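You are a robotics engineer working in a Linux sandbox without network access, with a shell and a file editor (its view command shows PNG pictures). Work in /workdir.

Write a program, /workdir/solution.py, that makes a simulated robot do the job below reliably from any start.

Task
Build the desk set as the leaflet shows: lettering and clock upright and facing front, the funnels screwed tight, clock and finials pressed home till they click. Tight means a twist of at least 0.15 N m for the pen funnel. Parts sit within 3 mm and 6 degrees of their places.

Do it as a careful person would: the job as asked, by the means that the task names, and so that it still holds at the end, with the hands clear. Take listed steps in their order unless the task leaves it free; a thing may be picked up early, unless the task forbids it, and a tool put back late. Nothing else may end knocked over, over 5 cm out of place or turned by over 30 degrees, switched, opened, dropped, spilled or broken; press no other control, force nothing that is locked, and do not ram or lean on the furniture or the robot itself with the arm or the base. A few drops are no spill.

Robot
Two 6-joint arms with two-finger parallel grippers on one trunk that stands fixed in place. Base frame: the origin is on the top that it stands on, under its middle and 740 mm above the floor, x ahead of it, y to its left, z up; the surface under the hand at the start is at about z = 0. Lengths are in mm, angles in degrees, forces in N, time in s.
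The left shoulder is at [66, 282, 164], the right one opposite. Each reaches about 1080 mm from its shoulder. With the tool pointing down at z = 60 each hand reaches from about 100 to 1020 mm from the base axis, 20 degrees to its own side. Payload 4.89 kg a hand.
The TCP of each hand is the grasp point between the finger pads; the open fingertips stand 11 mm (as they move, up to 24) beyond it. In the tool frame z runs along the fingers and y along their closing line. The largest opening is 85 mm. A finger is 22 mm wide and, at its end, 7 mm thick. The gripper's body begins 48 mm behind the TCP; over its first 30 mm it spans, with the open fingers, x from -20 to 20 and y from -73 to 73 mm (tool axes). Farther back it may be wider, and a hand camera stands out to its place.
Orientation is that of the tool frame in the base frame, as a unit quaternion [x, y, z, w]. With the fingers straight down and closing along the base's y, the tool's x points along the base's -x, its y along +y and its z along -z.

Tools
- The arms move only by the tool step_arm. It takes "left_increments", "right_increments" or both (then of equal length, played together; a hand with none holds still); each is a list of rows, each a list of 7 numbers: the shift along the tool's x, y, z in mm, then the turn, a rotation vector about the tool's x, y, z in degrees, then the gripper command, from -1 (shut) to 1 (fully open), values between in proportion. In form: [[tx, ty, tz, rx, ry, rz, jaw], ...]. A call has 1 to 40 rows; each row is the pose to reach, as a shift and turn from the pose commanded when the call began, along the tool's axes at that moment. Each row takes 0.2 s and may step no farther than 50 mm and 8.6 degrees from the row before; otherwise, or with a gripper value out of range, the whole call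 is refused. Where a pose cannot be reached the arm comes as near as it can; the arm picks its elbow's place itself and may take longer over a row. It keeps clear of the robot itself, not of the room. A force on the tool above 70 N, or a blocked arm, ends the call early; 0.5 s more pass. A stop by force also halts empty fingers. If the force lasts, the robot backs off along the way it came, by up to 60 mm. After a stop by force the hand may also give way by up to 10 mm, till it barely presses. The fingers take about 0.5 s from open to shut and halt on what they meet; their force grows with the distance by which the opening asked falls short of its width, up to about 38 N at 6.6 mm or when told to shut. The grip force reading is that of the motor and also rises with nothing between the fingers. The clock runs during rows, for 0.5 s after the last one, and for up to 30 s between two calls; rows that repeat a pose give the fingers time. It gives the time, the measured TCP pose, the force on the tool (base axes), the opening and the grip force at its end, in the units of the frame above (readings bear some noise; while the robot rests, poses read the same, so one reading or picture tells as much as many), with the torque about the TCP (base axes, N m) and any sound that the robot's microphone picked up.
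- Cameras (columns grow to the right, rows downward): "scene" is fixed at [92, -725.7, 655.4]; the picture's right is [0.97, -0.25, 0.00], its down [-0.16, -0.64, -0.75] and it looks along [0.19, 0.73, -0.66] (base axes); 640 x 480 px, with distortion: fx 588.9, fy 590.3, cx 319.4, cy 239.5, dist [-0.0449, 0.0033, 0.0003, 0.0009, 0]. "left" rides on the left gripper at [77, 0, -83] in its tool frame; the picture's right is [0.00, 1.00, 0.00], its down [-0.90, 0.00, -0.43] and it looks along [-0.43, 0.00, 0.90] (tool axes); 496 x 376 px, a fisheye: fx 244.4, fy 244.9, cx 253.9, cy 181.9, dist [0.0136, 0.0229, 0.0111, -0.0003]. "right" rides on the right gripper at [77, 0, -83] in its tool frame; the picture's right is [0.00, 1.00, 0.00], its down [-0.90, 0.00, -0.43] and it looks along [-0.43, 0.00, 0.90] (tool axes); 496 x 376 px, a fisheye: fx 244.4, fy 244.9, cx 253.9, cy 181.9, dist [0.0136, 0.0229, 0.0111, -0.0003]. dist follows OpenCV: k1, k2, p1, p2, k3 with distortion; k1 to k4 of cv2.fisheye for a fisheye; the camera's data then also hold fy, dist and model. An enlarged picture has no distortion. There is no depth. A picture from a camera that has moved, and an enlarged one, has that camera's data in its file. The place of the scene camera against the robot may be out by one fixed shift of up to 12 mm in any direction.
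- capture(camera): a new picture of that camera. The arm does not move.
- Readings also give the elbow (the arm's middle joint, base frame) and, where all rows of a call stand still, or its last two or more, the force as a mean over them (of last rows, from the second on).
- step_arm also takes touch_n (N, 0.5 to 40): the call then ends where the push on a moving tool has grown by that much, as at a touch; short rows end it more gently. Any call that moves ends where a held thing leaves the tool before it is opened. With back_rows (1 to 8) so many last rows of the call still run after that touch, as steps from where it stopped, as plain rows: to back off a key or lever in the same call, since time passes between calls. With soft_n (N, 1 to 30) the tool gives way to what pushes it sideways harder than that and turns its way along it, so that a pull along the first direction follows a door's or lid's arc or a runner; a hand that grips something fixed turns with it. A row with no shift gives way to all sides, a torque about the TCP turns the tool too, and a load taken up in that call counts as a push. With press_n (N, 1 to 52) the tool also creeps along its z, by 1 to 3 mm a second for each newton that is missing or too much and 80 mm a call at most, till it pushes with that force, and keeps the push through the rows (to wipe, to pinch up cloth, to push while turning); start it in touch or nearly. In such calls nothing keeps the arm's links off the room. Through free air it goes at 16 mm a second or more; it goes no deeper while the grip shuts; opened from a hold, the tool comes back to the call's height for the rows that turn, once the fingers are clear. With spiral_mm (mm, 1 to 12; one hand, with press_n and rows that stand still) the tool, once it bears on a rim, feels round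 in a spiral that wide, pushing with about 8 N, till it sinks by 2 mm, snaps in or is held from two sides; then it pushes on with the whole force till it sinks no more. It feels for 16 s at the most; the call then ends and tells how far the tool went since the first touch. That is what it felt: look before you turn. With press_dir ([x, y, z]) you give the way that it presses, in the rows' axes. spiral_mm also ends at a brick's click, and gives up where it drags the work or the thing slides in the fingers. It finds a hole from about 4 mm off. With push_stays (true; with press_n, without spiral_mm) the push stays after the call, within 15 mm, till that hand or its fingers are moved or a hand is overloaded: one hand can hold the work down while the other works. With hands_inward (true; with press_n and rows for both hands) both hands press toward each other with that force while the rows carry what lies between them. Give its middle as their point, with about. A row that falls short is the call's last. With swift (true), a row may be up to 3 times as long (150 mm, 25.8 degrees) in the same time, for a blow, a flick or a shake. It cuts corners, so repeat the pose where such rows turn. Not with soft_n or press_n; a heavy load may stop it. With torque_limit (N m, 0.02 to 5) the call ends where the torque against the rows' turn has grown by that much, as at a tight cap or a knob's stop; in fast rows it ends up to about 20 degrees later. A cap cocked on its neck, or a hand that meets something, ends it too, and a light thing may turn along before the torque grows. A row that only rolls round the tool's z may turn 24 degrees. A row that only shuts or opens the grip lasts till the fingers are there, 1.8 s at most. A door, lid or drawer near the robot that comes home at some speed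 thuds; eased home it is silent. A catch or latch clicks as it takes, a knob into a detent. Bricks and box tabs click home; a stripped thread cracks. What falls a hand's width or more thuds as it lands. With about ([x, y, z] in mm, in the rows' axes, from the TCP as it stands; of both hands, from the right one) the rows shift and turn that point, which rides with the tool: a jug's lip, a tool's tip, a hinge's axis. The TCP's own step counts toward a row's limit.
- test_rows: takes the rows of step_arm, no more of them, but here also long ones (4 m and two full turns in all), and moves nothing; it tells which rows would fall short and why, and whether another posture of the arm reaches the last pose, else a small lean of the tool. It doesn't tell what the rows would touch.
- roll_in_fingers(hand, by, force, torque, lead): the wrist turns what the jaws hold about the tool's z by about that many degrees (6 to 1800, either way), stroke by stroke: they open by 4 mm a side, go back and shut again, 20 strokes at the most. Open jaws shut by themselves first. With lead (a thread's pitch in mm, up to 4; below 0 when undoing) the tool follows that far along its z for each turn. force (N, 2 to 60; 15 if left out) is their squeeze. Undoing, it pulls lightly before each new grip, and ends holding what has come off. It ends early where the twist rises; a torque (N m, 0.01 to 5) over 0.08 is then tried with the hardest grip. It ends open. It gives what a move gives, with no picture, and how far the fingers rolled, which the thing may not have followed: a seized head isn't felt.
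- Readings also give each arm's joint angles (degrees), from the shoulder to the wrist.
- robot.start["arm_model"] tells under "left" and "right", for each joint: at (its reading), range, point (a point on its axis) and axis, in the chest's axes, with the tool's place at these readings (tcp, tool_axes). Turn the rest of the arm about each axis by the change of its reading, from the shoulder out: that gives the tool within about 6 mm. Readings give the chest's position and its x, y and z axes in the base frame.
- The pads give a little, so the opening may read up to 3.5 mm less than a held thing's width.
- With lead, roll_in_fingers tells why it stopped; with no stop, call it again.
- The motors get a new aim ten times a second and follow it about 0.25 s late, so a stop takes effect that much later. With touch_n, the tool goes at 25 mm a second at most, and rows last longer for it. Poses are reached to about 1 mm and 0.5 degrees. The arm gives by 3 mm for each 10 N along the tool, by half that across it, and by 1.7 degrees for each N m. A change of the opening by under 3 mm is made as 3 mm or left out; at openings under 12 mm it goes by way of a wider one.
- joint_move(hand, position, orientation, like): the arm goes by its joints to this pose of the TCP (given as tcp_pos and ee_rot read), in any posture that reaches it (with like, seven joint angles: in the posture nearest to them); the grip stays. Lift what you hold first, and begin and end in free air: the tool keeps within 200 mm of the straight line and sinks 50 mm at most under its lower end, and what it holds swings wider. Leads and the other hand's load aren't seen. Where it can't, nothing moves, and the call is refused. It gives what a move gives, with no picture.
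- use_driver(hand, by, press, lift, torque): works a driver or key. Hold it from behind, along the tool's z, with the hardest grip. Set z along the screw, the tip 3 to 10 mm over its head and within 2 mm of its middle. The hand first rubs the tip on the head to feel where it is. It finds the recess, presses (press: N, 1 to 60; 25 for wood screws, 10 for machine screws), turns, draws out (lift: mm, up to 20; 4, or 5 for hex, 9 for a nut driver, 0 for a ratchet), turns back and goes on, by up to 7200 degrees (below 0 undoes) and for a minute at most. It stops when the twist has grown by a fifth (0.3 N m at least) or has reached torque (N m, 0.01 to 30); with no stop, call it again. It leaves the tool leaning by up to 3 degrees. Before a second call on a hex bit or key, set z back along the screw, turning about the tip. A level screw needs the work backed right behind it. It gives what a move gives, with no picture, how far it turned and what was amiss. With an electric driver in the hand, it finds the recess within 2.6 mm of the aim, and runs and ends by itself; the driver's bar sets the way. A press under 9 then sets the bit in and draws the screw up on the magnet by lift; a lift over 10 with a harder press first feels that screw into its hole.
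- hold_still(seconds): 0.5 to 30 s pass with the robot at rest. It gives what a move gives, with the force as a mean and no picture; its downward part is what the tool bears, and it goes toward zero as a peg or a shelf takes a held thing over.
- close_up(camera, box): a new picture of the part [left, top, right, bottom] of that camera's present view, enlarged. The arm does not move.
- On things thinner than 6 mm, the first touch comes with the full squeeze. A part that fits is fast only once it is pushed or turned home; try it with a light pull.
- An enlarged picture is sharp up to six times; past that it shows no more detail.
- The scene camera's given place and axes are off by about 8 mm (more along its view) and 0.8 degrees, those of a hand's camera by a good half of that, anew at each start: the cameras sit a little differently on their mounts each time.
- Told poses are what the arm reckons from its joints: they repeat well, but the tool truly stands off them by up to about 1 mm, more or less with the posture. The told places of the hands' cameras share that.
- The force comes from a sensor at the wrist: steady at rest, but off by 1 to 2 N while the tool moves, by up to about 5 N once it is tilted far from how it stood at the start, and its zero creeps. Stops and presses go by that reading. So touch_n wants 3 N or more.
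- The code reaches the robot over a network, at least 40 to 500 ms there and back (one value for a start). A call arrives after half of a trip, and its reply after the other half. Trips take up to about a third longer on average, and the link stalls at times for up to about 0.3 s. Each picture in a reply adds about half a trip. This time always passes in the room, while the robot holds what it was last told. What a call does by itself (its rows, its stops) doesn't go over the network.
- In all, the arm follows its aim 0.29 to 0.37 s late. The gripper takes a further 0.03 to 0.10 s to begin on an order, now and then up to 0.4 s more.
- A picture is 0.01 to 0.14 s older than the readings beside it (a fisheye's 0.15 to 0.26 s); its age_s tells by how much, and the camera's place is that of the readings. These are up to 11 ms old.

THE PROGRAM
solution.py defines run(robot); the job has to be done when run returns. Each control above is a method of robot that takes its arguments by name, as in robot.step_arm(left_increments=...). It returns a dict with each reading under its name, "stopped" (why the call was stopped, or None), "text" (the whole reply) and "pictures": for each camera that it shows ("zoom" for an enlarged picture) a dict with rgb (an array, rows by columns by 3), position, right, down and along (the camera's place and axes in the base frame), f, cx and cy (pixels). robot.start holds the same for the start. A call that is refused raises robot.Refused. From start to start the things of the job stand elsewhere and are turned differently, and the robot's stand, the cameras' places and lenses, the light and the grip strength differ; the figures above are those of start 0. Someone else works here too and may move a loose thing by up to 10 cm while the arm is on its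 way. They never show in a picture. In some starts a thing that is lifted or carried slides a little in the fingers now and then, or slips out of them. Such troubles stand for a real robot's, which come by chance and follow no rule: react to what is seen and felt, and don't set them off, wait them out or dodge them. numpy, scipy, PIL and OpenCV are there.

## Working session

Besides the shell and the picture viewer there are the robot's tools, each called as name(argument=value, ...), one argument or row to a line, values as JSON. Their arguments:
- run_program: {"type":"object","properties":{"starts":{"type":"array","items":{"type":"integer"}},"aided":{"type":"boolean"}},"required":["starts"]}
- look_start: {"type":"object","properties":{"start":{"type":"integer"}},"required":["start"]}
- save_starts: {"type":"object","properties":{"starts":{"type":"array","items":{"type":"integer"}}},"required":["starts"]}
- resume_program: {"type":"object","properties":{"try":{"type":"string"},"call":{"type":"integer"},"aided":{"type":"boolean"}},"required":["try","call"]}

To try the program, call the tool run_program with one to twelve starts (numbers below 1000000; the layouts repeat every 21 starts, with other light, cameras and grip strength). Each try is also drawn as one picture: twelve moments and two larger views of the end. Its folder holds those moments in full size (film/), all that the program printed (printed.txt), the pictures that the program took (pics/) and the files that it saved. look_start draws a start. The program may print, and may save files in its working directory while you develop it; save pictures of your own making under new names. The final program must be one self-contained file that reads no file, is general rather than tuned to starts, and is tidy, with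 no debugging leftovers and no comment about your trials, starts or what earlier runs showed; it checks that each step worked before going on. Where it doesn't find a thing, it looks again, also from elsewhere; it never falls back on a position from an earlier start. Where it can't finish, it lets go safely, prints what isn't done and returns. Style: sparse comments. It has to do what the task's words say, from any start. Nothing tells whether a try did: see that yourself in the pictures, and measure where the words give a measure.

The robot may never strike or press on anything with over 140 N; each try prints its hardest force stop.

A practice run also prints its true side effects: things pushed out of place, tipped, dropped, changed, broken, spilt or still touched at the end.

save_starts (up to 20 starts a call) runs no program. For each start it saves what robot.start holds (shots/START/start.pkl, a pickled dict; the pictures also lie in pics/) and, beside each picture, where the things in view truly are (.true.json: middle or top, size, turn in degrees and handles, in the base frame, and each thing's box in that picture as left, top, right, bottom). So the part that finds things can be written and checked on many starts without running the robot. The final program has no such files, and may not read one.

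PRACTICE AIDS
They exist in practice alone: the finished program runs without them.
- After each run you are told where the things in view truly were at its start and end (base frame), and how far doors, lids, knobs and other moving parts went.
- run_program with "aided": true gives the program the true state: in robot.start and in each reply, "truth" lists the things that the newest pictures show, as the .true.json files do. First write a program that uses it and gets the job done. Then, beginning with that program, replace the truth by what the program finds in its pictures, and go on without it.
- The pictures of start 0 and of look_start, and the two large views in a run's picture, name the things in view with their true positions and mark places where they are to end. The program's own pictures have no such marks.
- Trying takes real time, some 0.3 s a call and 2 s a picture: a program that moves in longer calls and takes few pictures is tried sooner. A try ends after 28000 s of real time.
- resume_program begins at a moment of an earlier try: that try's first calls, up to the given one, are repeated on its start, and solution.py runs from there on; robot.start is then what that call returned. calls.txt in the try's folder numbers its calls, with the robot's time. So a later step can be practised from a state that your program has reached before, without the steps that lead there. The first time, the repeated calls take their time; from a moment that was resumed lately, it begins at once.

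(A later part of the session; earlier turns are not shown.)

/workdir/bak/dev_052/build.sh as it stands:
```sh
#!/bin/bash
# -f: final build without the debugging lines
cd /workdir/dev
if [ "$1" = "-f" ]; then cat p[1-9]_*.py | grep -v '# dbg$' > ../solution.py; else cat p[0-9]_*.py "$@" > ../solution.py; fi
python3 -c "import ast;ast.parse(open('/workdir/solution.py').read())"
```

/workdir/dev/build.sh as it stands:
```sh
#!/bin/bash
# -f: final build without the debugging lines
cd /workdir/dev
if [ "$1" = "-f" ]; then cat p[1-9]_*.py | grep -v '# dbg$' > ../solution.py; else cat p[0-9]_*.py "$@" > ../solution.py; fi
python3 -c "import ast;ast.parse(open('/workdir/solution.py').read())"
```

run_program(
  starts=[74,79,72,76],
  aided=true,
)

```text
start 74: the program ran to its end; ended at 841 s after 406 calls; force stops 0; side effects: none; picture: runs/058_start74/film.png
truly, at the start (base frame, mm): marble base middle [179.0, -93.0, 20.0], turned -92.0 degrees; brass rosette middle [350.0, -393.0, 5.0], turned 143.0 degrees; desk pen middle [325.0, 189.0, 81.0], turned -92.0 degrees; slotted pillar middle [175.0, 196.0, 51.0], turned -92.0 degrees; brass rosette middle [413.0, -82.0, 5.0], turned 108.0 degrees; desk pen middle [325.0, 135.0, 81.0], turned -92.0 degrees; slotted pillar middle [173.0, 140.0, 51.0], turned 178.0 degrees; engraved sign middle [249.0, 166.0, 41.0], turned -92.0 degrees; clock case middle [315.0, -101.0, 11.0], turned -27.0 degrees; pen funnel middle [447.0, -248.0, 23.0], turned -80.0 degrees; ball finial middle [294.0, -259.0, 25.0], turned -91.0 degrees; pen funnel middle [433.0, -318.0, 42.0], turned -91.0 degrees; ball finial middle [293.0, -315.0, 25.0], turned -91.0 degrees; clock insert middle [398.0, 17.0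, 9.0], turned 108.0 degrees; desk set leaflet middle [561.0, 55.0, 133.0], turned -91.0 degrees; pen barrel middle [399.0, -519.0, 49.0], turned -90.0 degrees
truly, at the end (base frame, mm): marble base middle [179.0, -93.0, 20.0], turned -92.0 degrees; brass rosette middle [350.0, -393.0, 5.0], turned 143.0 degrees; desk pen middle [325.0, 189.0, 81.0], turned -92.0 degrees; slotted pillar middle [144.0, -138.0, 39.0], turned 88.0 degrees; brass rosette middle [413.0, -82.0, 5.0], turned 108.0 degrees; desk pen middle [325.0, 135.0, 81.0], turned -92.0 degrees; slotted pillar middle [147.0, -46.0, 39.0], turned -92.0 degrees; engraved sign middle [249.0, 246.0, 1.0], turned 166.0 degrees; clock case middle [315.0, -101.0, 11.0], turned -27.0 degrees; pen funnel middle [447.0, -248.0, 23.0], turned -80.0 degrees; ball finial middle [294.0, -259.0, 25.0], turned -91.0 degrees; pen funnel middle [433.0, -318.0, 42.0], turned -91.0 degrees; ball finial middle [293.0, -315.0, 25.0], turned -91.0 degrees; clock insert middle [398.0, 17.0, 9.0], turned 108.0 degrees; pen barrel middle [279.0, -519.0, 49.0], turned -90.0 degrees; pen barrel middle [319.0, -519.0, 49.0], turned -90.0 degrees
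 250 dropping table 12 [338. 308.  70.]
 255 Trying again: the sign slipped.
 342 Trying again: the sign slipped.
 451 Trying again: the sign did not come with the fingers.
 537 Trying again: the sign slipped.
 623 Trying again: the sign slipped.
 687 Trying again: the sign is not where it was.
 766 Trying again: there is no way to take the sign.
 834 Trying again: there is no way to take the sign.
 841 Not done: clock case, clock, sign, finial, finial, rosette, rosette, funnel, funnel, pen, pen.

start 79: the program ran to its end; ended at 576 s after 257 calls; force stops 0; side effects: none; picture: runs/058_start79/film.png
truly, at the start (base frame, mm): marble base middle [147.0, 172.0, 20.0], turned -155.0 degrees; brass rosette middle [380.0, 136.0, 5.0], turned 100.0 degrees; desk pen middle [367.0, 485.0, 81.0], turned -52.0 degrees; slotted pillar middle [247.0, 394.0, 51.0], turned -52.0 degrees; brass rosette middle [190.0, -40.0, 5.0], turned 45.0 degrees; desk pen middle [402.0, 444.0, 81.0], turned -52.0 degrees; slotted pillar middle [282.0, 350.0, 51.0], turned -142.0 degrees; engraved sign middle [324.0, 418.0, 41.0], turned -52.0 degrees; clock case middle [179.0, -167.0, 11.0], turned 44.0 degrees; pen funnel middle [417.0, 3.0, 42.0], turned -94.0 degrees; ball finial middle [277.0, 13.0, 25.0], turned -94.0 degrees; pen funnel middle [424.0, -60.0, 23.0], turned 121.0 degrees; ball finial middle [287.0, -44.0, 19.0], turned 147.0 degrees; clock insert middle [531.0, 470.0, 9.0], turned 164.0 degrees; desk set leaflet middle [615.0, 61.0, 133.0], turned -91.0 degrees; trim board middle [345.0, -20.0, 11.0], turned -94.0 degrees
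truly, at the end (base frame, mm): marble base middle [145.0, 172.0, 20.0], turned -178.0 degrees; brass rosette middle [380.0, 136.0, 5.0], turned 100.0 degrees; desk pen middle [367.0, 485.0, 81.0], turned -52.0 degrees; slotted pillar middle [98.0, 205.0, 39.0], turned 2.0 degrees; brass rosette middle [190.0, -40.0, 5.0], turned 45.0 degrees; desk pen middle [401.0, 444.0, 81.0], turned -52.0 degrees; slotted pillar middle [190.0, 208.0, 39.0], turned -178.0 degrees; engraved sign middle [144.0, 206.0, 43.0], turned -178.0 degrees; clock case middle [179.0, -167.0, 11.0], turned 44.0 degrees; pen funnel middle [417.0, 3.0, 42.0], turned -94.0 degrees; ball finial middle [277.0, 13.0, 25.0], turned -94.0 degrees; pen funnel middle [424.0, -60.0, 23.0], turned 121.0 degrees; ball finial middle [287.0, -44.0, 19.0], turned 147.0 degrees; clock insert middle [531.0, 470.0, 9.0], turned 164.0 degrees; desk set rack middle [324.0, 418.0, 18.0], turned -52.0 degrees; trim board middle [345.0, -20.0, 11.0], turned -94.0 degrees
 340 dropping way -12 [177. 244. 150.]
 345 Trying again: the sign slipped.
 434 Trying again: the left hand was stopped on its way: left hand out of reach, approached as far as the arm can.

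start 72: the program ran to its end; ended at 966 s after 463 calls; force stops 0; side effects: none; picture: runs/058_start72/film.png
truly, at the start (base frame, mm): marble base middle [293.0, 10.0, 20.0], turned -86.0 degrees; brass rosette middle [406.0, -114.0, 5.0], turned -29.0 degrees; desk pen middle [340.0, 287.0, 81.0], turned -76.0 degrees; slotted pillar middle [194.0, 252.0, 51.0], turned -76.0 degrees; brass rosette middle [128.0, -51.0, 5.0], turned 174.0 degrees; desk pen middle [355.0, 235.0, 81.0], turned -76.0 degrees; slotted pillar middle [208.0, 198.0, 51.0], turned -166.0 degrees; engraved sign middle [274.0, 243.0, 41.0], turned -76.0 degrees; clock case middle [154.0, 40.0, 11.0], turned 15.0 degrees; pen funnel middle [346.0, -196.0, 42.0], turned -103.0 degrees; ball finial middle [210.0, -164.0, 25.0], turned -103.0 degrees; pen funnel middle [318.0, -260.0, 23.0], turned -59.0 degrees; ball finial middle [197.0, -219.0, 25.0], turned -103.0 degrees; clock insert middle [420.0, -29.0, 9.0], turned 105.0 degrees; desk set leaflet middle [595.0, 43.0, 133.0], turned -83.0 degrees; pen barrel middle [399.0, -419.0, 49.0], turned -90.0 degrees
truly, at the end (base frame, mm): marble base middle [293.0, 10.0, 20.0], turned -86.0 degrees; brass rosette middle [406.0, -114.0, 5.0], turned -29.0 degrees; desk pen middle [340.0, 289.0, 81.0], turned -76.0 degrees; slotted pillar middle [262.0, -38.0, 39.0], turned 94.0 degrees; brass rosette middle [128.0, -51.0, 5.0], turned 174.0 degrees; desk pen middle [355.0, 235.0, 81.0], turned -76.0 degrees; slotted pillar middle [256.0, 54.0, 39.0], turned -87.0 degrees; engraved sign middle [271.0, 241.0, 37.0], turned 5.0 degrees; clock case middle [154.0, 40.0, 11.0], turned 15.0 degrees; pen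 funnel middle [346.0, -196.0, 42.0], turned -103.0 degrees; ball finial middle [210.0, -164.0, 25.0], turned -103.0 degrees; pen funnel middle [318.0, -260.0, 23.0], turned -59.0 degrees; ball finial middle [197.0, -219.0, 25.0], turned -103.0 degrees; clock insert middle [420.0, -29.0, 9.0], turned 105.0 degrees; pen barrel middle [279.0, -419.0, 49.0], turned -90.0 degrees; pen barrel middle [319.0, -419.0, 49.0], turned -90.0 degrees
 257 dropping way -12 [265. 102. 150.]
 261 Trying again: the sign slipped.
 401 Trying again: the sign did not come with the fingers.
 472 Trying again: the sign is not where it was.
 548 Trying again: the sign is not where it was.
 623 Trying again: the sign is not where it was.
 769 Trying again: no sign is to be seen.
 895 Trying again: there is no way to take the sign.
 959 Trying again: there is no way to take the sign.
 966 Not done: clock case, clock, sign, finial, finial, rosette, rosette, funnel, funnel, pen, pen.

start 76: the program ran to its end; ended at 989 s after 464 calls; force stops 0; side effects: none; picture: runs/058_start76/film.png
truly, at the start (base frame, mm): marble base middle [260.0, -30.0, 20.0], turned -83.0 degrees; brass rosette middle [255.0, -340.0, 5.0], turned 123.0 degrees; desk pen middle [399.0, 255.0, 81.0], turned -82.0 degrees; slotted pillar middle [250.0, 236.0, 51.0], turned -82.0 degrees; brass rosette middle [358.0, -353.0, 5.0], turned -122.0 degrees; desk pen middle [408.0, 202.0, 81.0], turned -82.0 degrees; slotted pillar middle [258.0, 180.0, 51.0], turned -172.0 degrees; engraved sign middle [328.0, 219.0, 41.0], turned -82.0 degrees; clock case middle [403.0, 30.0, 11.0], turned -21.0 degrees; pen funnel middle [418.0, -213.0, 19.0], turned -46.0 degrees; ball finial middle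 [234.0, -205.0, 25.0], turned -90.0 degrees; pen funnel middle [390.0, -256.0, 23.0], turned 155.0 degrees; ball finial middle [247.0, -241.0, 19.0], turned -111.0 degrees; clock insert middle [81.0, 121.0, 9.0], turned -32.0 degrees; pen barrel middle [399.0, -469.0, 49.0], turned -90.0 degrees; pen barrel middle [359.0, -469.0, 49.0], turned -90.0 degrees
truly, at the end (base frame, mm): marble base middle [260.0, -30.0, 20.0], turned -83.0 degrees; brass rosette middle [255.0, -340.0, 5.0], turned 123.0 degrees; desk pen middle [399.0, 255.0, 81.0], turned -82.0 degrees; slotted pillar middle [232.0, -80.0, 39.0], turned 97.0 degrees; brass rosette middle [358.0, -353.0, 5.0], turned -122.0 degrees; desk pen middle [408.0, 202.0, 81.0], turned -82.0 degrees; slotted pillar middle [221.0, 11.0, 39.0], turned -83.0 degrees; engraved sign middle [247.0, 41.0, 23.0], turned -68.0 degrees; clock case middle [403.0, 30.0, 11.0], turned -21.0 degrees; pen funnel middle [418.0, -213.0, 19.0], turned -46.0 degrees; ball finial middle [234.0, -205.0, 25.0], turned -90.0 degrees; pen funnel middle [390.0, -256.0, 23.0], turned 155.0 degrees; ball finial middle [247.0, -241.0, 19.0], turned -111.0 degrees; clock insert middle [81.0, 121.0, 9.0], turned -32.0 degrees; pen barrel middle [279.0, -469.0, 49.0], turned -90.0 degrees; pen barrel middle [319.0, -469.0, 49.0], turned -90.0 degrees
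 266 dropping way 12 [257.  36. 149.]
 270 Trying again: the sign slipped.
 342 Trying again: there is no way to take the sign.
 431 Trying again: the sign did not come with the fingers.
 566 Trying again: there is no way to take the sign.
 700 Trying again: the sign is not where it was.
 773 Trying again: the sign is not where it was.
 842 Trying again: there is no way to take the sign.
 983 Trying again: no sign is to be seen.
 989 Not done: clock case, clock, sign, finial, finial, rosette, rosette, funnel, funnel, pen, pen.
```

```bash
cd /workdir; for s in 74 72 76; do echo == $s; awk '/dropping/{f=1} f' runs/058_start$s/log.txt | sed 's/found \[.*(\(.sign., [^)]*\)).*missing/found \1 missing/; s/found \[(.base.*missing/found - missing/' | cut -c1-150| grep -v "base \[\|verify\|ckpt\|host\|corner\|upper\|marks" | head -48; done
```

```text
== 74
 250 dropping table 12 [338. 308.  70.]
 255 Trying again: the sign slipped.
 288 found 'sign', 351, 304, 1 missing []
 324   examined sign right [0.91, 0.93, 0.93, 0.81] [-1.24 -0.05  0.06]
 324   at [349.41 304.21   0.91] axis [ 0.96 -0.29 -0.01] yaw -106.6 True
 324 sign right tilt 90 to [190.28 135.47  37.  ]
 332   pre-grasp [-0.11  0.01 -0.81 -0.33 -0.04  0.28]
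 336   feel  left -0.01 off [ 0.53  0.16  0.04 -0.14  0.04  0.03] F [ 0.2 -0.7 -0.2] 
 337   width 33.6 31.4 F [ 1.2 -1.9  5.1]
 342     reply heard thud
 342 Trying again: the sign slipped.
 371 found 'sign', 248, 167, 41 missing []
 411   examined sign right [np.float64(0.59)] [-0.46 -0.22  0.31]
 439   at [247.09 166.58  41.08] axis [-0.    0.03  1.  ] yaw 88.5 False
 439 sign right tilt 0 to place
 442   pre-grasp [ 0.16 -0.54 -0.9  -0.49  0.6  -0.29]
 446   feel  left 0.12 off [ 0.39  0.22 -0.11 -0.05 -0.1   0.03] F [0.6 0.4 1.2] thud
 448   width 0.0 23.3 F [0.1 0.3 1. ]
 448   not taken None 0.0
 451 Trying again: the sign did not come with the fingers.
 480 found 'sign', 435, 250, 4 missing []
 518   examined sign right [0.98] [-0.09 -0.01 -1.17]
 518   at [434.55 249.88   1.82] axis [-0.93 -0.37 -0.  ] yaw -68.1 True
 518 sign right tilt 90 to [266.93 132.1   37.  ]
 527   pre-grasp [ 0.51  0.28  0.21  0.05  0.04 -0.13]
 530   feel  left 0.07 off [ 0.32 -0.73 -0.43  0.09 -0.16 -0.04] F [-1.   0.5  2.2] thud
 531   width 33.9 31.1 F [ 0.  -0.9  4.6]
 537     reply heard thud
 537 Trying again: the sign slipped.
 568 found 'sign', 396, 232, 2 missing []
 605   examined sign right [1.0, 1.0, 0.99, 0.73] [-1.43  0.42  0.27]
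 605   at [394.55 232.58   0.8 ] axis [ 0.67 -0.74 -0.01] yaw -138.0 True
 605 sign right tilt 90 to [189.71 135.18  37.  ]
 613   pre-grasp [ 0.3   0.05 -0.55 -0.3   0.02  0.1 ]
 616   feel  left -0.23 off [-0.07  0.3   0.18 -0.15 -0.17  0.11] F [ 1.2 -1.1  0.6] thudthud
 617   width 33.9 31.2 F [ 2.5 -2.7  5.4]
 623     reply heard thud
 623 Trying again: the sign slipped.
 651 found 'sign', 249, 167, 41 missing []
 687   examined sign left [np.float64(0.0)] [-2.33 -1.03 -3.43]
 687 Trying again: the sign is not where it was.
 710 found 'sign', 451, -260, -1 missing []
 766   examined sign right [0.42, 0.64, 0.64, 0.29] [ -4.   -14.41   3.02]
 766   at [ 447.34 -274.96    3.61] axis [ 0.99 -0.02 -0.1 ] yaw 88.7 False
 766 Trying again: there is no way to take the sign.
 800 found 'sign', 202, -82, 10 missing []
 834   examined sign right [0.65] [1.72 0.06 0.59]
 834   at [204.02 -81.46  10.59] axis [-0.78  0.   -0.63] yaw -91.4 False
== 72
 257 dropping way -12 [265. 102. 150.]
 261 Trying again: the sign slipped.
 298 found 'sign', 264, 99, 23 missing []
 338   examined sign right [0.99] [-0.3   0.34  0.5 ]
 338   at [263.92  99.61  23.3 ] axis [-0.88 -0.48 -0.  ] yaw -61.4 True
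 338 sign right tilt 90 to [262.79 205.62  37.  ]
 345   pre-grasp [ 0.3   0.01  0.38  0.   -0.01 -0.01]
 348   feel  left 0.30 off [-0.03 -0.82 -0.28 -0.19 -0.01 -0.2 ] F [0.6 0.  0.7] 
 350   width 33.9 27.3 F [ 1.1 -0.7  1.8]
 360   feel stopped in row 5 ( left 0.86 off [ 0.85 -0.   -0.71 -0.11 -0.07 -0.38] F [0.5 0.3 0.2] 
 381   examined sign left [0.99] [ 0.57  0.89 -0.53]
 381   at [268.16 190.03  36.69] axis [ 0.25 -0.97  0.  ] yaw 14.5 True
 381 sign left tilt 0 to [301.56 215.46  37.  ]
 392   pre-grasp [0.88 0.07 0.32 0.12 0.01 0.  ]
 396   feel  left -0.48 off [-0.34  0.43  0.47 -0.01  0.   -0.04] F [ 1.2 -2.3  2.6] 
 397   width 0.0 22.5 F [ 1.1 -2.6  2.6]
 397   not taken None 0.0
 401 Trying again: the sign did not come with the fingers.
 430 found 'sign', 274, 244, 41 missing []
 472   examined sign right [np.float64(0.0)] [-3.18 -1.49 -4.73]
 472 Trying again: the sign is not where it was.
 507 found 'sign', 274, 244, 41 missing []
 548   examined sign right [np.float64(0.0)] [-3.34 -1.55 -4.62]
 548 Trying again: the sign is not where it was.
 582 found 'sign', 327, -269, 1 missing []
 623   examined sign right [0.24] [ 2.5   0.65 -3.68]
 623 Trying again: the sign is not where it was.
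 658 found - missing ['sign']
 719 found - missing ['sign']
 769 Trying again: no sign is to be seen.
 798 found - missing ['sign']
 858 found 'sign', 386, -257, -2 missing []
 895   examined sign right [0.4] [1.55 1.53 3.29]
 895   at [ 387.49 -254.94    0.84] axis [-0.97  0.23 -0.  ] yaw -103.3 True
 895 Trying again: there is no way to take the sign.
 929 found 'sign', 319, 27, 17 missing []
 959   examined sign left [0.51] [ 2.37 -2.25 -1.69]
 959   at [322.63  24.36  15.78] axis [-0.91 -0.04  0.41] yaw -86.9 False
 959 Trying again: there is no way to take the sign.
 966 Not done: clock case, clock, sign, finial, finial, rosette, rosette, funnel, funnel, pen, pen.
== 76
 266 dropping way 12 [257.  36. 149.]
 270 Trying again: the sign slipped.
 303 found 'sign', 247, 39, 18 missing []
 342   examined sign left [1.0, 1.0, 1.0, 1.0] [0.44 0.32 4.43]
 342   at [248.21  39.62  21.6 ] axis [ 0.93  0.37 -0.01] yaw -68.3 True
 342 Trying again: there is no way to take the sign.
 375 found 'sign', 328, 218, 41 missing []
 415   examined sign left [np.float64(0.46)] [-0.35 -0.51  0.15]
 415   at [327.62 217.8   41.27] axis [ 0. -0.  1.] yaw 98.0 False
 415 sign left tilt 0 to place
 422   pre-grasp [-0.16 -0.33  0.02 -0.18  0.03 -0.18]
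 426   feel  left 0.05 off [ 0.22  0.28 -0.05  0.23 -0.01 -0.03] F [0.3 0.  0.1] 
 428   width 0.0 19.8 F [ 0.6 -0.2  0.1]
 428   not taken None 0.0
 431 Trying again: the sign did not come with the fingers.
 462 found 'sign', 248, 39, 18 missing ['funnel']
 527 found 'sign', 248, 39, 18 missing []
 566   examined sign left [1.0, 1.0, 1.0, 1.0] [0.26 0.59 4.67]
 566   at [248.16  39.72  21.67] axis [ 0.93  0.37 -0.01] yaw -68.3 True
 566 Trying again: there is no way to take the sign.
 598 found 'sign', -61, 565, 4 missing ['funnel']
 663 found 'sign', 328, 218, 41 missing []
 700   examined sign right [np.float64(0.2)] [-7.48 -0.85 -0.02]
 700 Trying again: the sign is not where it was.
 733 found 'sign', -64, 565, 4 missing []
 773   examined sign left [0.09] [ 0.92 -0.11 -0.67]
 773 Trying again: the sign is not where it was.
 803 found 'sign', 247, 39, 18 missing []
 842   examined sign left [1.0, 1.0, 1.0, 1.0] [0.58 0.34 4.43]
 842   at [248.28  39.75  21.69] axis [ 0.93  0.37 -0.01] yaw -68.3 True
 842 Trying again: there is no way to take the sign.
 874 found - missing ['sign', 'funnel']
 934 found - missing ['sign']
 983 Trying again: no sign is to be seen.
 989 Not done: clock case, clock, sign, finial, finial, rosette, rosette, funnel, funnel, pen, pen.
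```

```bash
cd /workdir; dev/build.sh -f; python3 dev/lint.py solution.py; wc -l solution.py; dev/build.sh; mkdir -p bak/dev_059; cp dev/p*.py bak/dev_059/
```

```text
2574 lines; over 120: 0 over 130: 0 over 140: 0 max 120
2573 solution.py
```

run_program(
  starts=[80,81,82,84,85,86,87,88,89,90,91,92],
)

```text
start 80: the program ran to its end; ended at 1549 s after 552 calls; force stops 0; side effects: none; picture: runs/059_start80/film.png
truly, at the start (base frame, mm): marble base middle [275.0, -120.0, 20.0], turned -90.0 degrees; brass rosette middle [149.0, -41.0, 5.0], turned -52.0 degrees; desk pen middle [402.0, 135.0, 81.0], turned -105.0 degrees; slotted pillar middle [258.0, 176.0, 51.0], turned -105.0 degrees; brass rosette middle [405.0, -99.0, 5.0], turned 163.0 degrees; desk pen middle [390.0, 83.0, 81.0], turned -105.0 degrees; slotted pillar middle [244.0, 122.0, 51.0], turned 165.0 degrees; engraved sign middle [323.0, 130.0, 41.0], turned -105.0 degrees; clock case middle [413.0, -208.0, 11.0], turned -178.0 degrees; pen funnel middle [438.0, -307.0, 42.0], turned -86.0 degrees; ball finial middle [285.0, -315.0, 20.0], turned 40.0 degrees; pen funnel middle [442.0, -363.0, 42.0], turned -86.0 degrees; ball finial middle [291.0, -388.0, 19.0], turned -99.0 degrees; clock insert middle [123.0, 38.0, 9.0], turned 114.0 degrees; desk set leaflet middle [611.0, -99.0, 133.0], turned -86.0 degrees; pen barrel middle [399.0, -569.0, 49.0], turned -90.0 degrees
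truly, at the end (base frame, mm): marble base middle [275.0, -120.0, 20.0], turned -90.0 degrees; brass rosette middle [293.0, -32.0, 27.0], turned -68.0 degrees; desk pen middle [293.0, -209.0, 122.0], turned -135.0 degrees; slotted pillar middle [241.0, -166.0, 39.0], turned 90.0 degrees; brass rosette middle [293.0, -208.0, 27.0], turned 148.0 degrees; desk pen middle [293.0, -34.0, 122.0], turned -120.0 degrees; slotted pillar middle [241.0, -74.0, 39.0], turned -90.0 degrees; engraved sign middle [241.0, -121.0, 43.0], turned -90.0 degrees; clock case middle [301.0, -121.0, 56.0], turned -90.0 degrees; pen funnel middle [293.0, -32.0, 61.0], turned -82.0 degrees; ball finial middle [241.0, -74.0, 75.0], turned 117.0 degrees; pen funnel middle [293.0, -208.0, 61.0], turned -97.0 degrees; ball finial middle [241.0, -166.0, 75.0], turned -25.0 degrees; clock insert middle [289.0, -121.0, 72.0], turned -90.0 degrees; trim board middle [370.0, -340.0, 11.0], turned -86.0 degrees; pen barrel middle [279.0, -569.0, 49.0], turned -90.0 degrees
1549 The desk set is built.

start 81: the program ran to its end; ended at 1137 s after 470 calls; force stops 0; side effects: none; picture: runs/059_start81/film.png
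truly, at the start (base frame, mm): marble base middle [183.0, -174.0, 20.0], turned 9.0 degrees; brass rosette middle [135.0, -290.0, 5.0], turned -134.0 degrees; desk pen middle [431.0, 106.0, 81.0], turned -103.0 degrees; slotted pillar middle [285.0, 141.0, 51.0], turned -103.0 degrees; brass rosette middle [377.0, -470.0, 5.0], turned 142.0 degrees; desk pen middle [421.0, 53.0, 81.0], turned -103.0 degrees; slotted pillar middle [272.0, 87.0, 51.0], turned 167.0 degrees; engraved sign middle [352.0, 97.0, 41.0], turned -103.0 degrees; clock case middle [404.0, -63.0, 11.0], turned -164.0 degrees; pen funnel middle [384.0, -307.0, 42.0], turned -90.0 degrees; ball finial middle [244.0, -307.0, 25.0], turned -90.0 degrees; pen funnel middle [384.0, -363.0, 42.0], turned -90.0 degrees; ball finial middle [244.0, -363.0, 25.0], turned -90.0 degrees; clock insert middle [250.0, -37.0, 9.0], turned 32.0 degrees; desk set leaflet middle [594.0, -50.0, 133.0], turned -93.0 degrees; pen refill middle [319.0, -622.0, 55.0], turned -90.0 degrees
truly, at the end (base frame, mm): marble base middle [183.0, -174.0, 20.0], turned 8.0 degrees; brass rosette middle [94.0, -168.0, 27.0], turned -141.0 degrees; desk pen middle [266.0, -146.0, 122.0], turned -142.0 degrees; slotted pillar middle [234.0, -202.0, 39.0], turned -171.0 degrees; brass rosette middle [269.0, -144.0, 27.0], turned -88.0 degrees; desk pen middle [92.0, -170.0, 122.0], turned -142.0 degrees; slotted pillar middle [143.0, -214.0, 39.0], turned 8.0 degrees; engraved sign middle [188.0, -208.0, 43.0], turned 8.0 degrees; clock case middle [180.0, -148.0, 56.0], turned 8.0 degrees; pen funnel middle [94.0, -169.0, 61.0], turned -142.0 degrees; ball finial middle [143.0, -214.0, 75.0], turned -88.0 degrees; pen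 funnel middle [268.0, -144.0, 61.0], turned -83.0 degrees; ball finial middle [234.0, -202.0, 75.0], turned -87.0 degrees; clock insert middle [182.0, -160.0, 72.0], turned 8.0 degrees; trim board middle [314.0, -335.0, 11.0], turned -90.0 degrees; pen barrel middle [279.0, -569.0, 49.0], turned -90.0 degrees
1137 The desk set is built.

start 82: the program ran to its end; ended at 1459 s after 516 calls; force stops 0; side effects: none; picture: runs/059_start82/film.png
truly, at the start (base frame, mm): marble base middle [190.0, -119.0, 20.0], turned 9.0 degrees; brass rosette middle [412.0, -445.0, 5.0], turned 137.0 degrees; desk pen middle [316.0, 68.0, 81.0], turned -128.0 degrees; slotted pillar middle [199.0, 162.0, 51.0], turned -128.0 degrees; brass rosette middle [410.0, -367.0, 5.0], turned 9.0 degrees; desk pen middle [284.0, 24.0, 81.0], turned -128.0 degrees; slotted pillar middle [164.0, 118.0, 51.0], turned 142.0 degrees; engraved sign middle [241.0, 94.0, 41.0], turned -128.0 degrees; clock case middle [404.0, -175.0, 11.0], turned -179.0 degrees; pen funnel middle [343.0, -266.0, 42.0], turned -88.0 degrees; ball finial middle [203.0, -271.0, 25.0], turned -88.0 degrees; pen funnel middle [345.0, -322.0, 42.0], turned -88.0 degrees; ball finial middle [199.0, -315.0, 19.0], turned 58.0 degrees; clock insert middle [414.0, -60.0, 9.0], turned 114.0 degrees; pen barrel middle [399.0, -569.0, 49.0], turned -90.0 degrees; pen refill middle [400.0, -622.0, 55.0], turned -90.0 degrees
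truly, at the end (base frame, mm): marble base middle [189.0, -118.0, 20.0], turned 9.0 degrees; brass rosette middle [274.0, -86.0, 27.0], turned -164.0 degrees; desk pen middle [274.0, -88.0, 122.0], turned -141.0 degrees; slotted pillar middle [240.0, -144.0, 39.0], turned -172.0 degrees; brass rosette middle [100.0, -113.0, 27.0], turned -12.0 degrees; desk pen middle [101.0, -115.0, 122.0], turned -157.0 degrees; slotted pillar middle [149.0, -158.0, 39.0], turned 8.0 degrees; engraved sign middle [195.0, -152.0, 43.0], turned 9.0 degrees; clock case middle [186.0, -91.0, 56.0], turned 8.0 degrees; pen funnel middle [100.0, -113.0, 61.0], turned -130.0 degrees; ball finial middle [149.0, -158.0, 75.0], turned -93.0 degrees; pen funnel middle [274.0, -87.0, 61.0], turned -119.0 degrees; ball finial middle [240.0, -144.0, 75.0], turned 10.0 degrees; clock insert middle [188.0, -103.0, 72.0], turned 8.0 degrees; trim board middle [277.0, -293.0, 11.0], turned -89.0 degrees; pen barrel middle [279.0, -569.0, 49.0], turned -90.0 degrees
1458 The desk set is built.

start 84: the program ran to its end; ended at 1445 s after 499 calls; force stops 0; side effects: none; picture: runs/059_start84/film.png
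truly, at the start (base frame, mm): marble base middle [215.0, 11.0, 20.0], turned 1.0 degrees; brass rosette middle [448.0, -266.0, 5.0], turned -15.0 degrees; desk pen middle [431.0, 262.0, 81.0], turned -81.0 degrees; slotted pillar middle [283.0, 240.0, 51.0], turned -81.0 degrees; brass rosette middle [289.0, -327.0, 5.0], turned 51.0 degrees; desk pen middle [441.0, 208.0, 81.0], turned -81.0 degrees; slotted pillar middle [291.0, 185.0, 51.0], turned -171.0 degrees; engraved sign middle [361.0, 224.0, 41.0], turned -81.0 degrees; clock case middle [413.0, -100.0, 11.0], turned 152.0 degrees; pen funnel middle [252.0, -132.0, 23.0], turned 67.0 degrees; ball finial middle [143.0, -198.0, 25.0], turned -65.0 degrees; pen funnel middle [293.0, -189.0, 42.0], turned -65.0 degrees; ball finial middle [167.0, -248.0, 25.0], turned -65.0 degrees; clock insert middle [382.0, 77.0, 9.0], turned 121.0 degrees; desk set leaflet middle [599.0, -136.0, 133.0], turned -90.0 degrees; desk set rack middle [361.0, 224.0, 18.0], turned -81.0 degrees
truly, at the end (base frame, mm): marble base middle [214.0, 12.0, 20.0], turned 0.0 degrees; brass rosette middle [125.0, 31.0, 27.0], turned 47.0 degrees; desk pen middle [303.0, 29.0, 122.0], turned -121.0 degrees; slotted pillar middle [260.0, -22.0, 39.0], turned -180.0 degrees; brass rosette middle [303.0, 31.0, 27.0], turned 70.0 degrees; desk pen middle [126.0, 29.0, 122.0], turned -136.0 degrees; slotted pillar middle [168.0, -22.0, 39.0], turned 0.0 degrees; engraved sign middle [214.0, -22.0, 43.0], turned 0.0 degrees; clock case middle [214.0, 39.0, 56.0], turned 0.0 degrees; pen funnel middle [302.0, 30.0, 61.0], turned -151.0 degrees; ball finial middle [168.0, -22.0, 75.0], turned -53.0 degrees; pen funnel middle [126.0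, 31.0, 61.0], turned -100.0 degrees; ball finial middle [260.0, -22.0, 75.0], turned -46.0 degrees; clock insert middle [214.0, 27.0, 72.0], turned 0.0 degrees; pen barrel middle [279.0, -469.0, 49.0], turned -90.0 degrees; pen barrel middle [319.0, -469.0, 49.0], turned -90.0 degrees
1445 The desk set is built.

start 85: the program ran to its end; ended at 1435 s after 565 calls; force stops 0; side effects: none; picture: runs/059_start85/film.png
truly, at the start (base frame, mm): marble base middle [275.0, -20.0, 20.0], turned -90.0 degrees; brass rosette middle [448.0, -300.0, 5.0], turned 87.0 degrees; desk pen middle [366.0, 233.0, 81.0], turned -100.0 degrees; slotted pillar middle [218.0, 260.0, 51.0], turned -100.0 degrees; brass rosette middle [361.0, -372.0, 5.0], turned -64.0 degrees; desk pen middle [358.0, 179.0, 81.0], turned -100.0 degrees; slotted pillar middle [209.0, 205.0, 51.0], turned 170.0 degrees; engraved sign middle [287.0, 220.0, 41.0], turned -100.0 degrees; clock case middle [424.0, -19.0, 11.0], turned -155.0 degrees; pen funnel middle [361.0, -192.0, 42.0], turned -83.0 degrees; ball finial middle [222.0, -208.0, 25.0], turned -83.0 degrees; pen funnel middle [358.0, -261.0, 23.0], turned -3.0 degrees; ball finial middle [209.0, -261.0, 19.0], turned -100.0 degrees; clock insert middle [115.0, 2.0, 9.0], turned -124.0 degrees; desk set leaflet middle [589.0, -64.0, 133.0], turned -89.0 degrees; pen barrel middle [399.0, -469.0, 49.0], turned -90.0 degrees
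truly, at the end (base frame, mm): marble base middle [274.0, -20.0, 20.0], turned -90.0 degrees; brass rosette middle [293.0, 68.0, 27.0], turned 135.0 degrees; desk pen middle [292.0, -108.0, 122.0], turned -155.0 degrees; slotted pillar middle [240.0, -66.0, 39.0], turned 90.0 degrees; brass rosette middle [292.0, -109.0, 27.0], turned -64.0 degrees; desk pen middle [294.0, 69.0, 122.0], turned -122.0 degrees; slotted pillar middle [241.0, 26.0, 39.0], turned -91.0 degrees; engraved sign middle [240.0, -20.0, 43.0], turned -90.0 degrees; clock case middle [300.0, -20.0, 56.0], turned -91.0 degrees; pen funnel middle [293.0, 68.0, 61.0], turned -68.0 degrees; ball finial middle [241.0, 26.0, 75.0], turned -76.0 degrees; pen funnel middle [292.0, -108.0, 61.0], turned -177.0 degrees; ball finial middle [240.0, -66.0, 75.0], turned -41.0 degrees; clock insert middle [288.0, -20.0, 72.0], turned -91.0 degrees; pen barrel middle [279.0, -469.0, 49.0], turned -90.0 degrees; pen barrel middle [239.0, -469.0, 49.0], turned -90.0 degrees
 148 Trying again: the clock case is not where it was.
 230 Trying again: the clock case slipped.
1435 The desk set is built.

start 86: the program ran to its end; ended at 1415 s after 566 calls; force stops 0; side effects: none; picture: runs/059_start86/film.png
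truly, at the start (base frame, mm): marble base middle [195.0, -114.0, 20.0], turned -172.0 degrees; brass rosette middle [185.0, -295.0, 5.0], turned 91.0 degrees; desk pen middle [320.0, 114.0, 81.0], turned -101.0 degrees; slotted pillar middle [172.0, 143.0, 51.0], turned -101.0 degrees; brass rosette middle [474.0, -328.0, 5.0], turned 110.0 degrees; desk pen middle [312.0, 60.0, 81.0], turned -101.0 degrees; slotted pillar middle [162.0, 88.0, 51.0], turned 169.0 degrees; engraved sign middle [241.0, 102.0, 41.0], turned -101.0 degrees; clock case middle [406.0, -58.0, 11.0], turned -40.0 degrees; pen funnel middle [399.0, -233.0, 42.0], turned -83.0 degrees; ball finial middle [250.0, -232.0, 20.0], turned 22.0 degrees; pen funnel middle [405.0, -289.0, 42.0], turned -83.0 degrees; ball finial middle [266.0, -305.0, 25.0], turned -83.0 degrees; clock insert middle [401.0, 88.0, 9.0], turned -78.0 degrees; desk set leaflet middle [597.0, 18.0, 133.0], turned -88.0 degrees; pen refill middle [400.0, -572.0, 55.0], turned -90.0 degrees
truly, at the end (base frame, mm): marble base middle [194.0, -114.0, 20.0], turned -173.0 degrees; brass rosette middle [109.0, -143.0, 27.0], turned 94.0 degrees; desk pen middle [110.0, -143.0, 122.0], turned -143.0 degrees; slotted pillar middle [144.0, -86.0, 39.0], turned 7.0 degrees; brass rosette middle [284.0, -122.0, 27.0], turned 151.0 degrees; desk pen middle [285.0, -122.0, 122.0], turned -114.0 degrees; slotted pillar middle [236.0, -75.0, 39.0], turned -173.0 degrees; engraved sign middle [191.0, -80.0, 43.0], turned -173.0 degrees; clock case middle [197.0, -140.0, 56.0], turned -174.0 degrees; pen funnel middle [284.0, -121.0, 61.0], turned -85.0 degrees; ball finial middle [144.0, -86.0, 75.0], turned -61.0 degrees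; pen funnel middle [109.0, -142.0, 61.0], turned -121.0 degrees; ball finial middle [236.0, -75.0, 75.0], turned -89.0 degrees; clock insert middle [196.0, -128.0, 72.0], turned -174.0 degrees; pen barrel middle [279.0, -519.0, 49.0], turned -90.0 degrees; pen barrel middle [239.0, -519.0, 49.0], turned -90.0 degrees
 646 Trying again: the finial did not come with the fingers.
 661 Trying again: the finial is not where it was.
1414 The desk set is built.

start 87: the program ran to its end; ended at 1509 s after 618 calls; force stops 0; side effects: none; picture: runs/059_start87/film.png
truly, at the start (base frame, mm): marble base middle [135.0, -31.0, 20.0], turned 86.0 degrees; brass rosette middle [448.0, -120.0, 5.0], turned 38.0 degrees; desk pen middle [350.0, 237.0, 81.0], turned -98.0 degrees; slotted pillar middle [202.0, 260.0, 51.0], turned -98.0 degrees; brass rosette middle [265.0, -367.0, 5.0], turned 14.0 degrees; desk pen middle [344.0, 183.0, 81.0], turned -98.0 degrees; slotted pillar middle [194.0, 204.0, 51.0], turned 172.0 degrees; engraved sign middle [272.0, 222.0, 41.0], turned -98.0 degrees; clock case middle [271.0, 68.0, 11.0], turned 5.0 degrees; pen funnel middle [384.0, -207.0, 42.0], turned -90.0 degrees; ball finial middle [259.0, -210.0, 19.0], turned 22.0 degrees; pen funnel middle [384.0, -263.0, 42.0], turned -90.0 degrees; ball finial middle [244.0, -263.0, 25.0], turned -90.0 degrees; clock insert middle [386.0, 68.0, 9.0], turned 61.0 degrees; desk set leaflet middle [614.0, 36.0, 133.0], turned -93.0 degrees; desk set rack middle [272.0, 222.0, 18.0], turned -98.0 degrees
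truly, at the end (base frame, mm): marble base middle [134.0, -31.0, 20.0], turned 86.0 degrees; brass rosette middle [110.0, -117.0, 27.0], turned 38.0 degrees; desk pen middle [123.0, 57.0, 122.0], turned -139.0 degrees; slotted pillar middle [171.0, 13.0, 39.0], turned -94.0 degrees; brass rosette middle [121.0, 58.0, 27.0], turned 24.0 degrees; desk pen middle [110.0, -116.0, 122.0], turned -165.0 degrees; slotted pillar middle [165.0, -79.0, 39.0], turned 86.0 degrees; engraved sign middle [168.0, -32.0, 43.0], turned 87.0 degrees; clock case middle [108.0, -29.0, 56.0], turned 86.0 degrees; pen funnel middle [111.0, -118.0, 61.0], turned -139.0 degrees; ball finial middle [171.0, 13.0, 75.0], turned 82.0 degrees; pen funnel middle [122.0, 58.0, 61.0], turned -49.0 degrees; ball finial middle [165.0, -79.0, 75.0], turned -85.0 degrees; clock insert middle [119.0, -30.0, 72.0], turned 86.0 degrees; pen barrel middle [279.0, -469.0, 49.0], turned -90.0 degrees; pen barrel middle [239.0, -469.0, 49.0], turned -90.0 degrees
 266 Trying again: the clock case slid in the fingers.
 289 Trying again: the clock case does not go in.
 811 Trying again: the finial slipped.
 972 Trying again: the rosette does not go in.
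 978 Trying again: the rosette slid in the fingers.
1509 The desk set is built.

start 88: the program ran to its end; ended at 1197 s after 479 calls; force stops 0; side effects: none; picture: runs/059_start88/film.png
truly, at the start (base frame, mm): marble base middle [243.0, -14.0, 20.0], turned -128.0 degrees; desk pen middle [371.0, 260.0, 81.0], turned -80.0 degrees; slotted pillar middle [223.0, 237.0, 51.0], turned -80.0 degrees; brass rosette middle [477.0, -343.0, 5.0], turned 139.0 degrees; desk pen middle [382.0, 207.0, 81.0], turned -80.0 degrees; slotted pillar middle [232.0, 181.0, 51.0], turned -170.0 degrees; engraved sign middle [301.0, 222.0, 41.0], turned -80.0 degrees; clock case middle [431.0, -72.0, 11.0], turned 176.0 degrees; pen funnel middle [377.0, -190.0, 42.0], turned -88.0 degrees; ball finial middle [237.0, -195.0, 25.0], turned -88.0 degrees; pen funnel middle [361.0, -234.0, 23.0], turned 49.0 degrees; ball finial middle [239.0, -251.0, 25.0], turned -88.0 degrees; clock insert middle [447.0, 35.0, 9.0], turned -77.0 degrees; desk set leaflet middle [596.0, -33.0, 133.0], turned -90.0 degrees; desk set rack middle [301.0, 222.0, 18.0], turned -80.0 degrees; pen barrel middle [399.0, -469.0, 49.0], turned -90.0 degrees
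truly, at the end (base frame, mm): marble base middle [242.0, -15.0, 20.0], turned -128.0 degrees; brass rosette middle [202.0, -95.0, 27.0], turned 31.0 degrees; desk pen middle [201.0, -94.0, 122.0], turned -141.0 degrees; slotted pillar middle [187.0, -30.0, 39.0], turned 51.0 degrees; brass rosette middle [311.0, 43.0, 27.0], turned -173.0 degrees; desk pen middle [313.0, 42.0, 122.0], turned -114.0 degrees; slotted pillar middle [244.0, 42.0, 39.0], turned -129.0 degrees; engraved sign middle [215.0, 6.0, 43.0], turned -128.0 degrees; clock case middle [263.0, -31.0, 56.0], turned -128.0 degrees; pen funnel middle [311.0, 43.0, 61.0], turned -91.0 degrees; ball finial middle [244.0, 42.0, 75.0], turned -74.0 degrees; pen funnel middle [202.0, -95.0, 61.0], turned -116.0 degrees; ball finial middle [187.0, -30.0, 75.0], turned -86.0 degrees; clock insert middle [254.0, -24.0, 72.0], turned -128.0 degrees; pen barrel middle [279.0, -469.0, 49.0], turned -90.0 degrees; pen barrel middle [239.0, -469.0, 49.0], turned -90.0 degrees
1144 Trying again: the pen slid in the fingers.
1197 The desk set is built.

start 89: the program ran to its end; ended at 1552 s after 681 calls; force stops 0; side effects: none; picture: runs/059_start89/film.png
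truly, at the start (base frame, mm): marble base middle [215.0, -80.0, 20.0], turned -91.0 degrees; desk pen middle [345.0, 190.0, 81.0], turned -85.0 degrees; slotted pillar middle [195.0, 180.0, 51.0], turned -85.0 degrees; brass rosette middle [-26.0, -202.0, 5.0], turned 178.0 degrees; desk pen middle [351.0, 136.0, 81.0], turned -85.0 degrees; slotted pillar middle [200.0, 124.0, 51.0], turned -175.0 degrees; engraved sign middle [272.0, 158.0, 41.0], turned -85.0 degrees; clock case middle [362.0, -31.0, 11.0], turned 151.0 degrees; pen funnel middle [304.0, -288.0, 42.0], turned -73.0 degrees; ball finial middle [170.0, -328.0, 25.0], turned -73.0 degrees; pen funnel middle [320.0, -341.0, 42.0], turned -73.0 degrees; ball finial middle [171.0, -383.0, 19.0], turned -172.0 degrees; clock insert middle [182.0, 301.0, 9.0], turned -132.0 degrees; desk set leaflet middle [565.0, -18.0, 133.0], turned -87.0 degrees; pen leaflet middle [536.0, -770.0, 133.0], turned -90.0 degrees; pen refill middle [350.0, -572.0, 55.0], turned -90.0 degrees
truly, at the end (base frame, mm): marble base middle [215.0, -80.0, 20.0], turned -91.0 degrees; brass rosette middle [81.0, -107.0, 5.0], turned 173.0 degrees; desk pen middle [345.0, 190.0, 81.0], turned -85.0 degrees; slotted pillar middle [180.0, -126.0, 39.0], turned 89.0 degrees; brass rosette middle [-26.0, -202.0, 5.0], turned 178.0 degrees; desk pen middle [351.0, 136.0, 81.0], turned -85.0 degrees; slotted pillar middle [181.0, -34.0, 39.0], turned -91.0 degrees; engraved sign middle [181.0, -80.0, 43.0], turned -91.0 degrees; clock case middle [241.0, -80.0, 56.0], turned -90.0 degrees; pen funnel middle [304.0, -288.0, 42.0], turned -73.0 degrees; ball finial middle [181.0, -34.0, 75.0], turned -70.0 degrees; pen funnel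 middle [320.0, -341.0, 42.0], turned -73.0 degrees; ball finial middle [682.0, -422.0, 8.0], turned 107.0 degrees; clock insert middle [229.0, -80.0, 72.0], turned -90.0 degrees; pen barrel middle [269.0, -519.0, 49.0], turned -90.0 degrees; pen barrel middle [309.0, -519.0, 49.0], turned -90.0 degrees
 252 Trying again: the clock is not where it was.
 766 Trying again: the left arm can't take the finial that way.
 858 Trying again: the finial slipped.
 895 Trying again: the right hand finds no place to look from.
1001 Trying again: there is no way to take the finial.
1041 Trying again: the right hand finds no place to look from.
1215 Trying again: there is no way to take the finial.
1399 Trying again: there is no way to take the finial.
1547 Trying again: no finial is to be seen.
1552 Not done: finial, rosette, rosette, funnel, funnel, pen, pen.

start 90: the program ran to its end; ended at 1295 s after 535 calls; force stops 0; side effects: none; picture: runs/059_start90/film.png
truly, at the start (base frame, mm): marble base middle [275.0, -20.0, 20.0], turned -90.0 degrees; brass rosette middle [155.0, -130.0, 5.0], turned 92.0 degrees; desk pen middle [401.0, 274.0, 81.0], turned -73.0 degrees; slotted pillar middle [257.0, 233.0, 51.0], turned -73.0 degrees; brass rosette middle [392.0, -376.0, 5.0], turned 126.0 degrees; desk pen middle [418.0, 223.0, 81.0], turned -73.0 degrees; slotted pillar middle [273.0, 179.0, 51.0], turned -163.0 degrees; engraved sign middle [336.0, 227.0, 41.0], turned -73.0 degrees; clock case middle [420.0, -10.0, 11.0], turned 101.0 degrees; pen funnel middle [418.0, -219.0, 42.0], turned -86.0 degrees; ball finial middle [294.0, -235.0, 20.0], turned 37.0 degrees; pen funnel middle [422.0, -275.0, 42.0], turned -86.0 degrees;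 ball finial middle [282.0, -284.0, 25.0], turned -86.0 degrees; clock insert middle [139.0, -38.0, 9.0], turned 92.0 degrees; desk set leaflet middle [613.0, -106.0, 133.0], turned -86.0 degrees; desk set rack middle [336.0, 227.0, 18.0], turned -73.0 degrees
truly, at the end (base frame, mm): marble base middle [273.0, -21.0, 20.0], turned -90.0 degrees; brass rosette middle [292.0, 68.0, 27.0], turned 117.0 degrees; desk pen middle [290.0, -110.0, 122.0], turned -120.0 degrees; slotted pillar middle [239.0, -67.0, 39.0], turned 90.0 degrees; brass rosette middle [291.0, -109.0, 27.0], turned 171.0 degrees; desk pen middle [291.0, 67.0, 122.0], turned -105.0 degrees; slotted pillar middle [239.0, 26.0, 39.0], turned -90.0 degrees; engraved sign middle [239.0, -20.0, 43.0], turned -90.0 degrees; clock case middle [299.0, -21.0, 56.0], turned -89.0 degrees; pen funnel middle [292.0, 67.0, 61.0], turned -72.0 degrees; ball finial middle [239.0, -67.0, 75.0], turned 7.0 degrees; pen funnel middle [291.0, -109.0, 61.0], turned -88.0 degrees; ball finial middle [239.0, 26.0, 75.0], turned -73.0 degrees; clock insert middle [288.0, -21.0, 72.0], turned -89.0 degrees; pen barrel middle [279.0, -469.0, 49.0], turned -90.0 degrees; pen barrel middle [319.0, -469.0, 49.0], turned -90.0 degrees
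 252 Trying again: the clock has moved.
1295 The desk set is built.

start 91: the program ran to its end; ended at 1077 s after 416 calls; force stops 0; side effects: none; picture: runs/059_start91/film.png
truly, at the start (base frame, mm): marble base middle [227.0, -90.0, 20.0], turned -90.0 degrees; brass rosette middle [115.0, -100.0, 5.0], turned 110.0 degrees; desk pen middle [255.0, 218.0, 81.0], turned -68.0 degrees; slotted pillar middle [115.0, 164.0, 51.0], turned -68.0 degrees; brass rosette middle [153.0, -367.0, 5.0], turned -88.0 degrees; desk pen middle [277.0, 168.0, 81.0], turned -68.0 degrees; slotted pillar middle [136.0, 112.0, 51.0], turned -158.0 degrees; engraved sign middle [195.0, 166.0, 41.0], turned -68.0 degrees; clock case middle [385.0, -118.0, 11.0], turned 26.0 degrees; pen funnel middle [370.0, -282.0, 42.0], turned -87.0 degrees; ball finial middle [231.0, -291.0, 25.0], turned -87.0 degrees; pen funnel middle [374.0, -338.0, 42.0], turned -87.0 degrees; ball finial middle [226.0, -363.0, 19.0], turned -172.0 degrees; clock insert middle [370.0, 26.0, 9.0], turned 120.0 degrees; desk set leaflet middle [560.0, -67.0, 133.0], turned -91.0 degrees; pen barrel middle [349.0, -519.0, 49.0], turned -90.0 degrees
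truly, at the end (base frame, mm): marble base middle [227.0, -90.0, 20.0], turned -90.0 degrees; brass rosette middle [115.0, -100.0, 5.0], turned 110.0 degrees; desk pen middle [255.0, 218.0, 81.0], turned -68.0 degrees; slotted pillar middle [194.0, -136.0, 39.0], turned 91.0 degrees; brass rosette middle [153.0, -367.0, 5.0], turned -88.0 degrees; desk pen middle [277.0, 168.0, 81.0], turned -68.0 degrees; slotted pillar middle [193.0, -45.0, 39.0], turned -90.0 degrees; engraved sign middle [194.0, -90.0, 43.0], turned -90.0 degrees; clock case middle [253.0, -91.0, 56.0], turned -89.0 degrees; pen funnel middle [371.0, -282.0, 42.0], turned -87.0 degrees; ball finial middle [193.0, -45.0, 75.0], turned -95.0 degrees; pen funnel middle [374.0, -338.0, 42.0], turned -87.0 degrees; ball finial middle [494.0, -368.0, 7.0], turned -79.0 degrees; clock insert middle [242.0, -91.0, 72.0], turned -89.0 degrees; pen barrel middle [349.0, -519.0, 49.0], turned -90.0 degrees; trim board middle [302.0, -315.0, 11.0], turned -87.0 degrees
 189 Trying again: the clock case slid in the fingers.
 678 Trying again: no clear way for the left hand.
 735 Trying again: no clear way for the left hand.
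 792 Trying again: no clear way for the left hand.
 849 Trying again: no clear way for the left hand.
 906 Trying again: no clear way for the left hand.
 963 Trying again: no clear way for the left hand.
1020 Trying again: no clear way for the left hand.
1077 Trying again: no clear way for the left hand.
1077 Not done: finial, rosette, rosette, funnel, funnel, pen, pen.

start 92: the program ran to its end; ended at 1451 s after 526 calls; force stops 0; side effects: none; picture: runs/059_start92/film.png
truly, at the start (base frame, mm): marble base middle [193.0, -59.0, 20.0], turned 86.0 degrees; brass rosette middle [381.0, -363.0, 14.0], turned -98.0 degrees; desk pen middle [388.0, 242.0, 81.0], turned -70.0 degrees; slotted pillar middle [247.0, 192.0, 51.0], turned -70.0 degrees; brass rosette middle [166.0, -310.0, 5.0], turned 95.0 degrees; desk pen middle [409.0, 191.0, 81.0], turned -70.0 degrees; slotted pillar middle [266.0, 139.0, 51.0], turned -160.0 degrees; engraved sign middle [327.0, 191.0, 41.0], turned -70.0 degrees; clock case middle [340.0, -104.0, 11.0], turned 19.0 degrees; pen funnel middle [423.0, -264.0, 42.0], turned -78.0 degrees; ball finial middle [286.0, -294.0, 25.0], turned -78.0 degrees; pen funnel middle [435.0, -319.0, 42.0], turned -78.0 degrees; ball finial middle [286.0, -364.0, 19.0], turned -155.0 degrees; clock insert middle [438.0, 31.0, 9.0], turned 10.0 degrees; pen barrel middle [399.0, -519.0, 49.0], turned -90.0 degrees; pen refill middle [399.0, -572.0, 55.0], turned -90.0 degrees
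truly, at the end (base frame, mm): marble base middle [191.0, -59.0, 20.0], turned 86.0 degrees; brass rosette middle [179.0, 30.0, 27.0], turned -163.0 degrees; desk pen middle [178.0, 29.0, 122.0], turned -110.0 degrees; slotted pillar middle [228.0, -16.0, 39.0], turned -95.0 degrees; brass rosette middle [166.0, -146.0, 27.0], turned 90.0 degrees; desk pen middle [168.0, -145.0, 122.0], turned -123.0 degrees; slotted pillar middle [221.0, -108.0, 39.0], turned 86.0 degrees; engraved sign middle [225.0, -62.0, 43.0], turned 86.0 degrees; clock case middle [165.0, -57.0, 56.0], turned 86.0 degrees; pen funnel middle [167.0, -146.0, 61.0], turned -111.0 degrees; ball finial middle [221.0, -108.0, 75.0], turned -74.0 degrees; pen funnel middle [179.0, 30.0, 61.0], turned -37.0 degrees; ball finial middle [228.0, -16.0, 75.0], turned 85.0 degrees; clock insert middle [177.0, -58.0, 72.0], turned 86.0 degrees; pen barrel middle [279.0, -519.0, 49.0], turned -90.0 degrees; pen barrel middle [319.0, -519.0, 49.0], turned -90.0 degrees
1451 The desk set is built.
```

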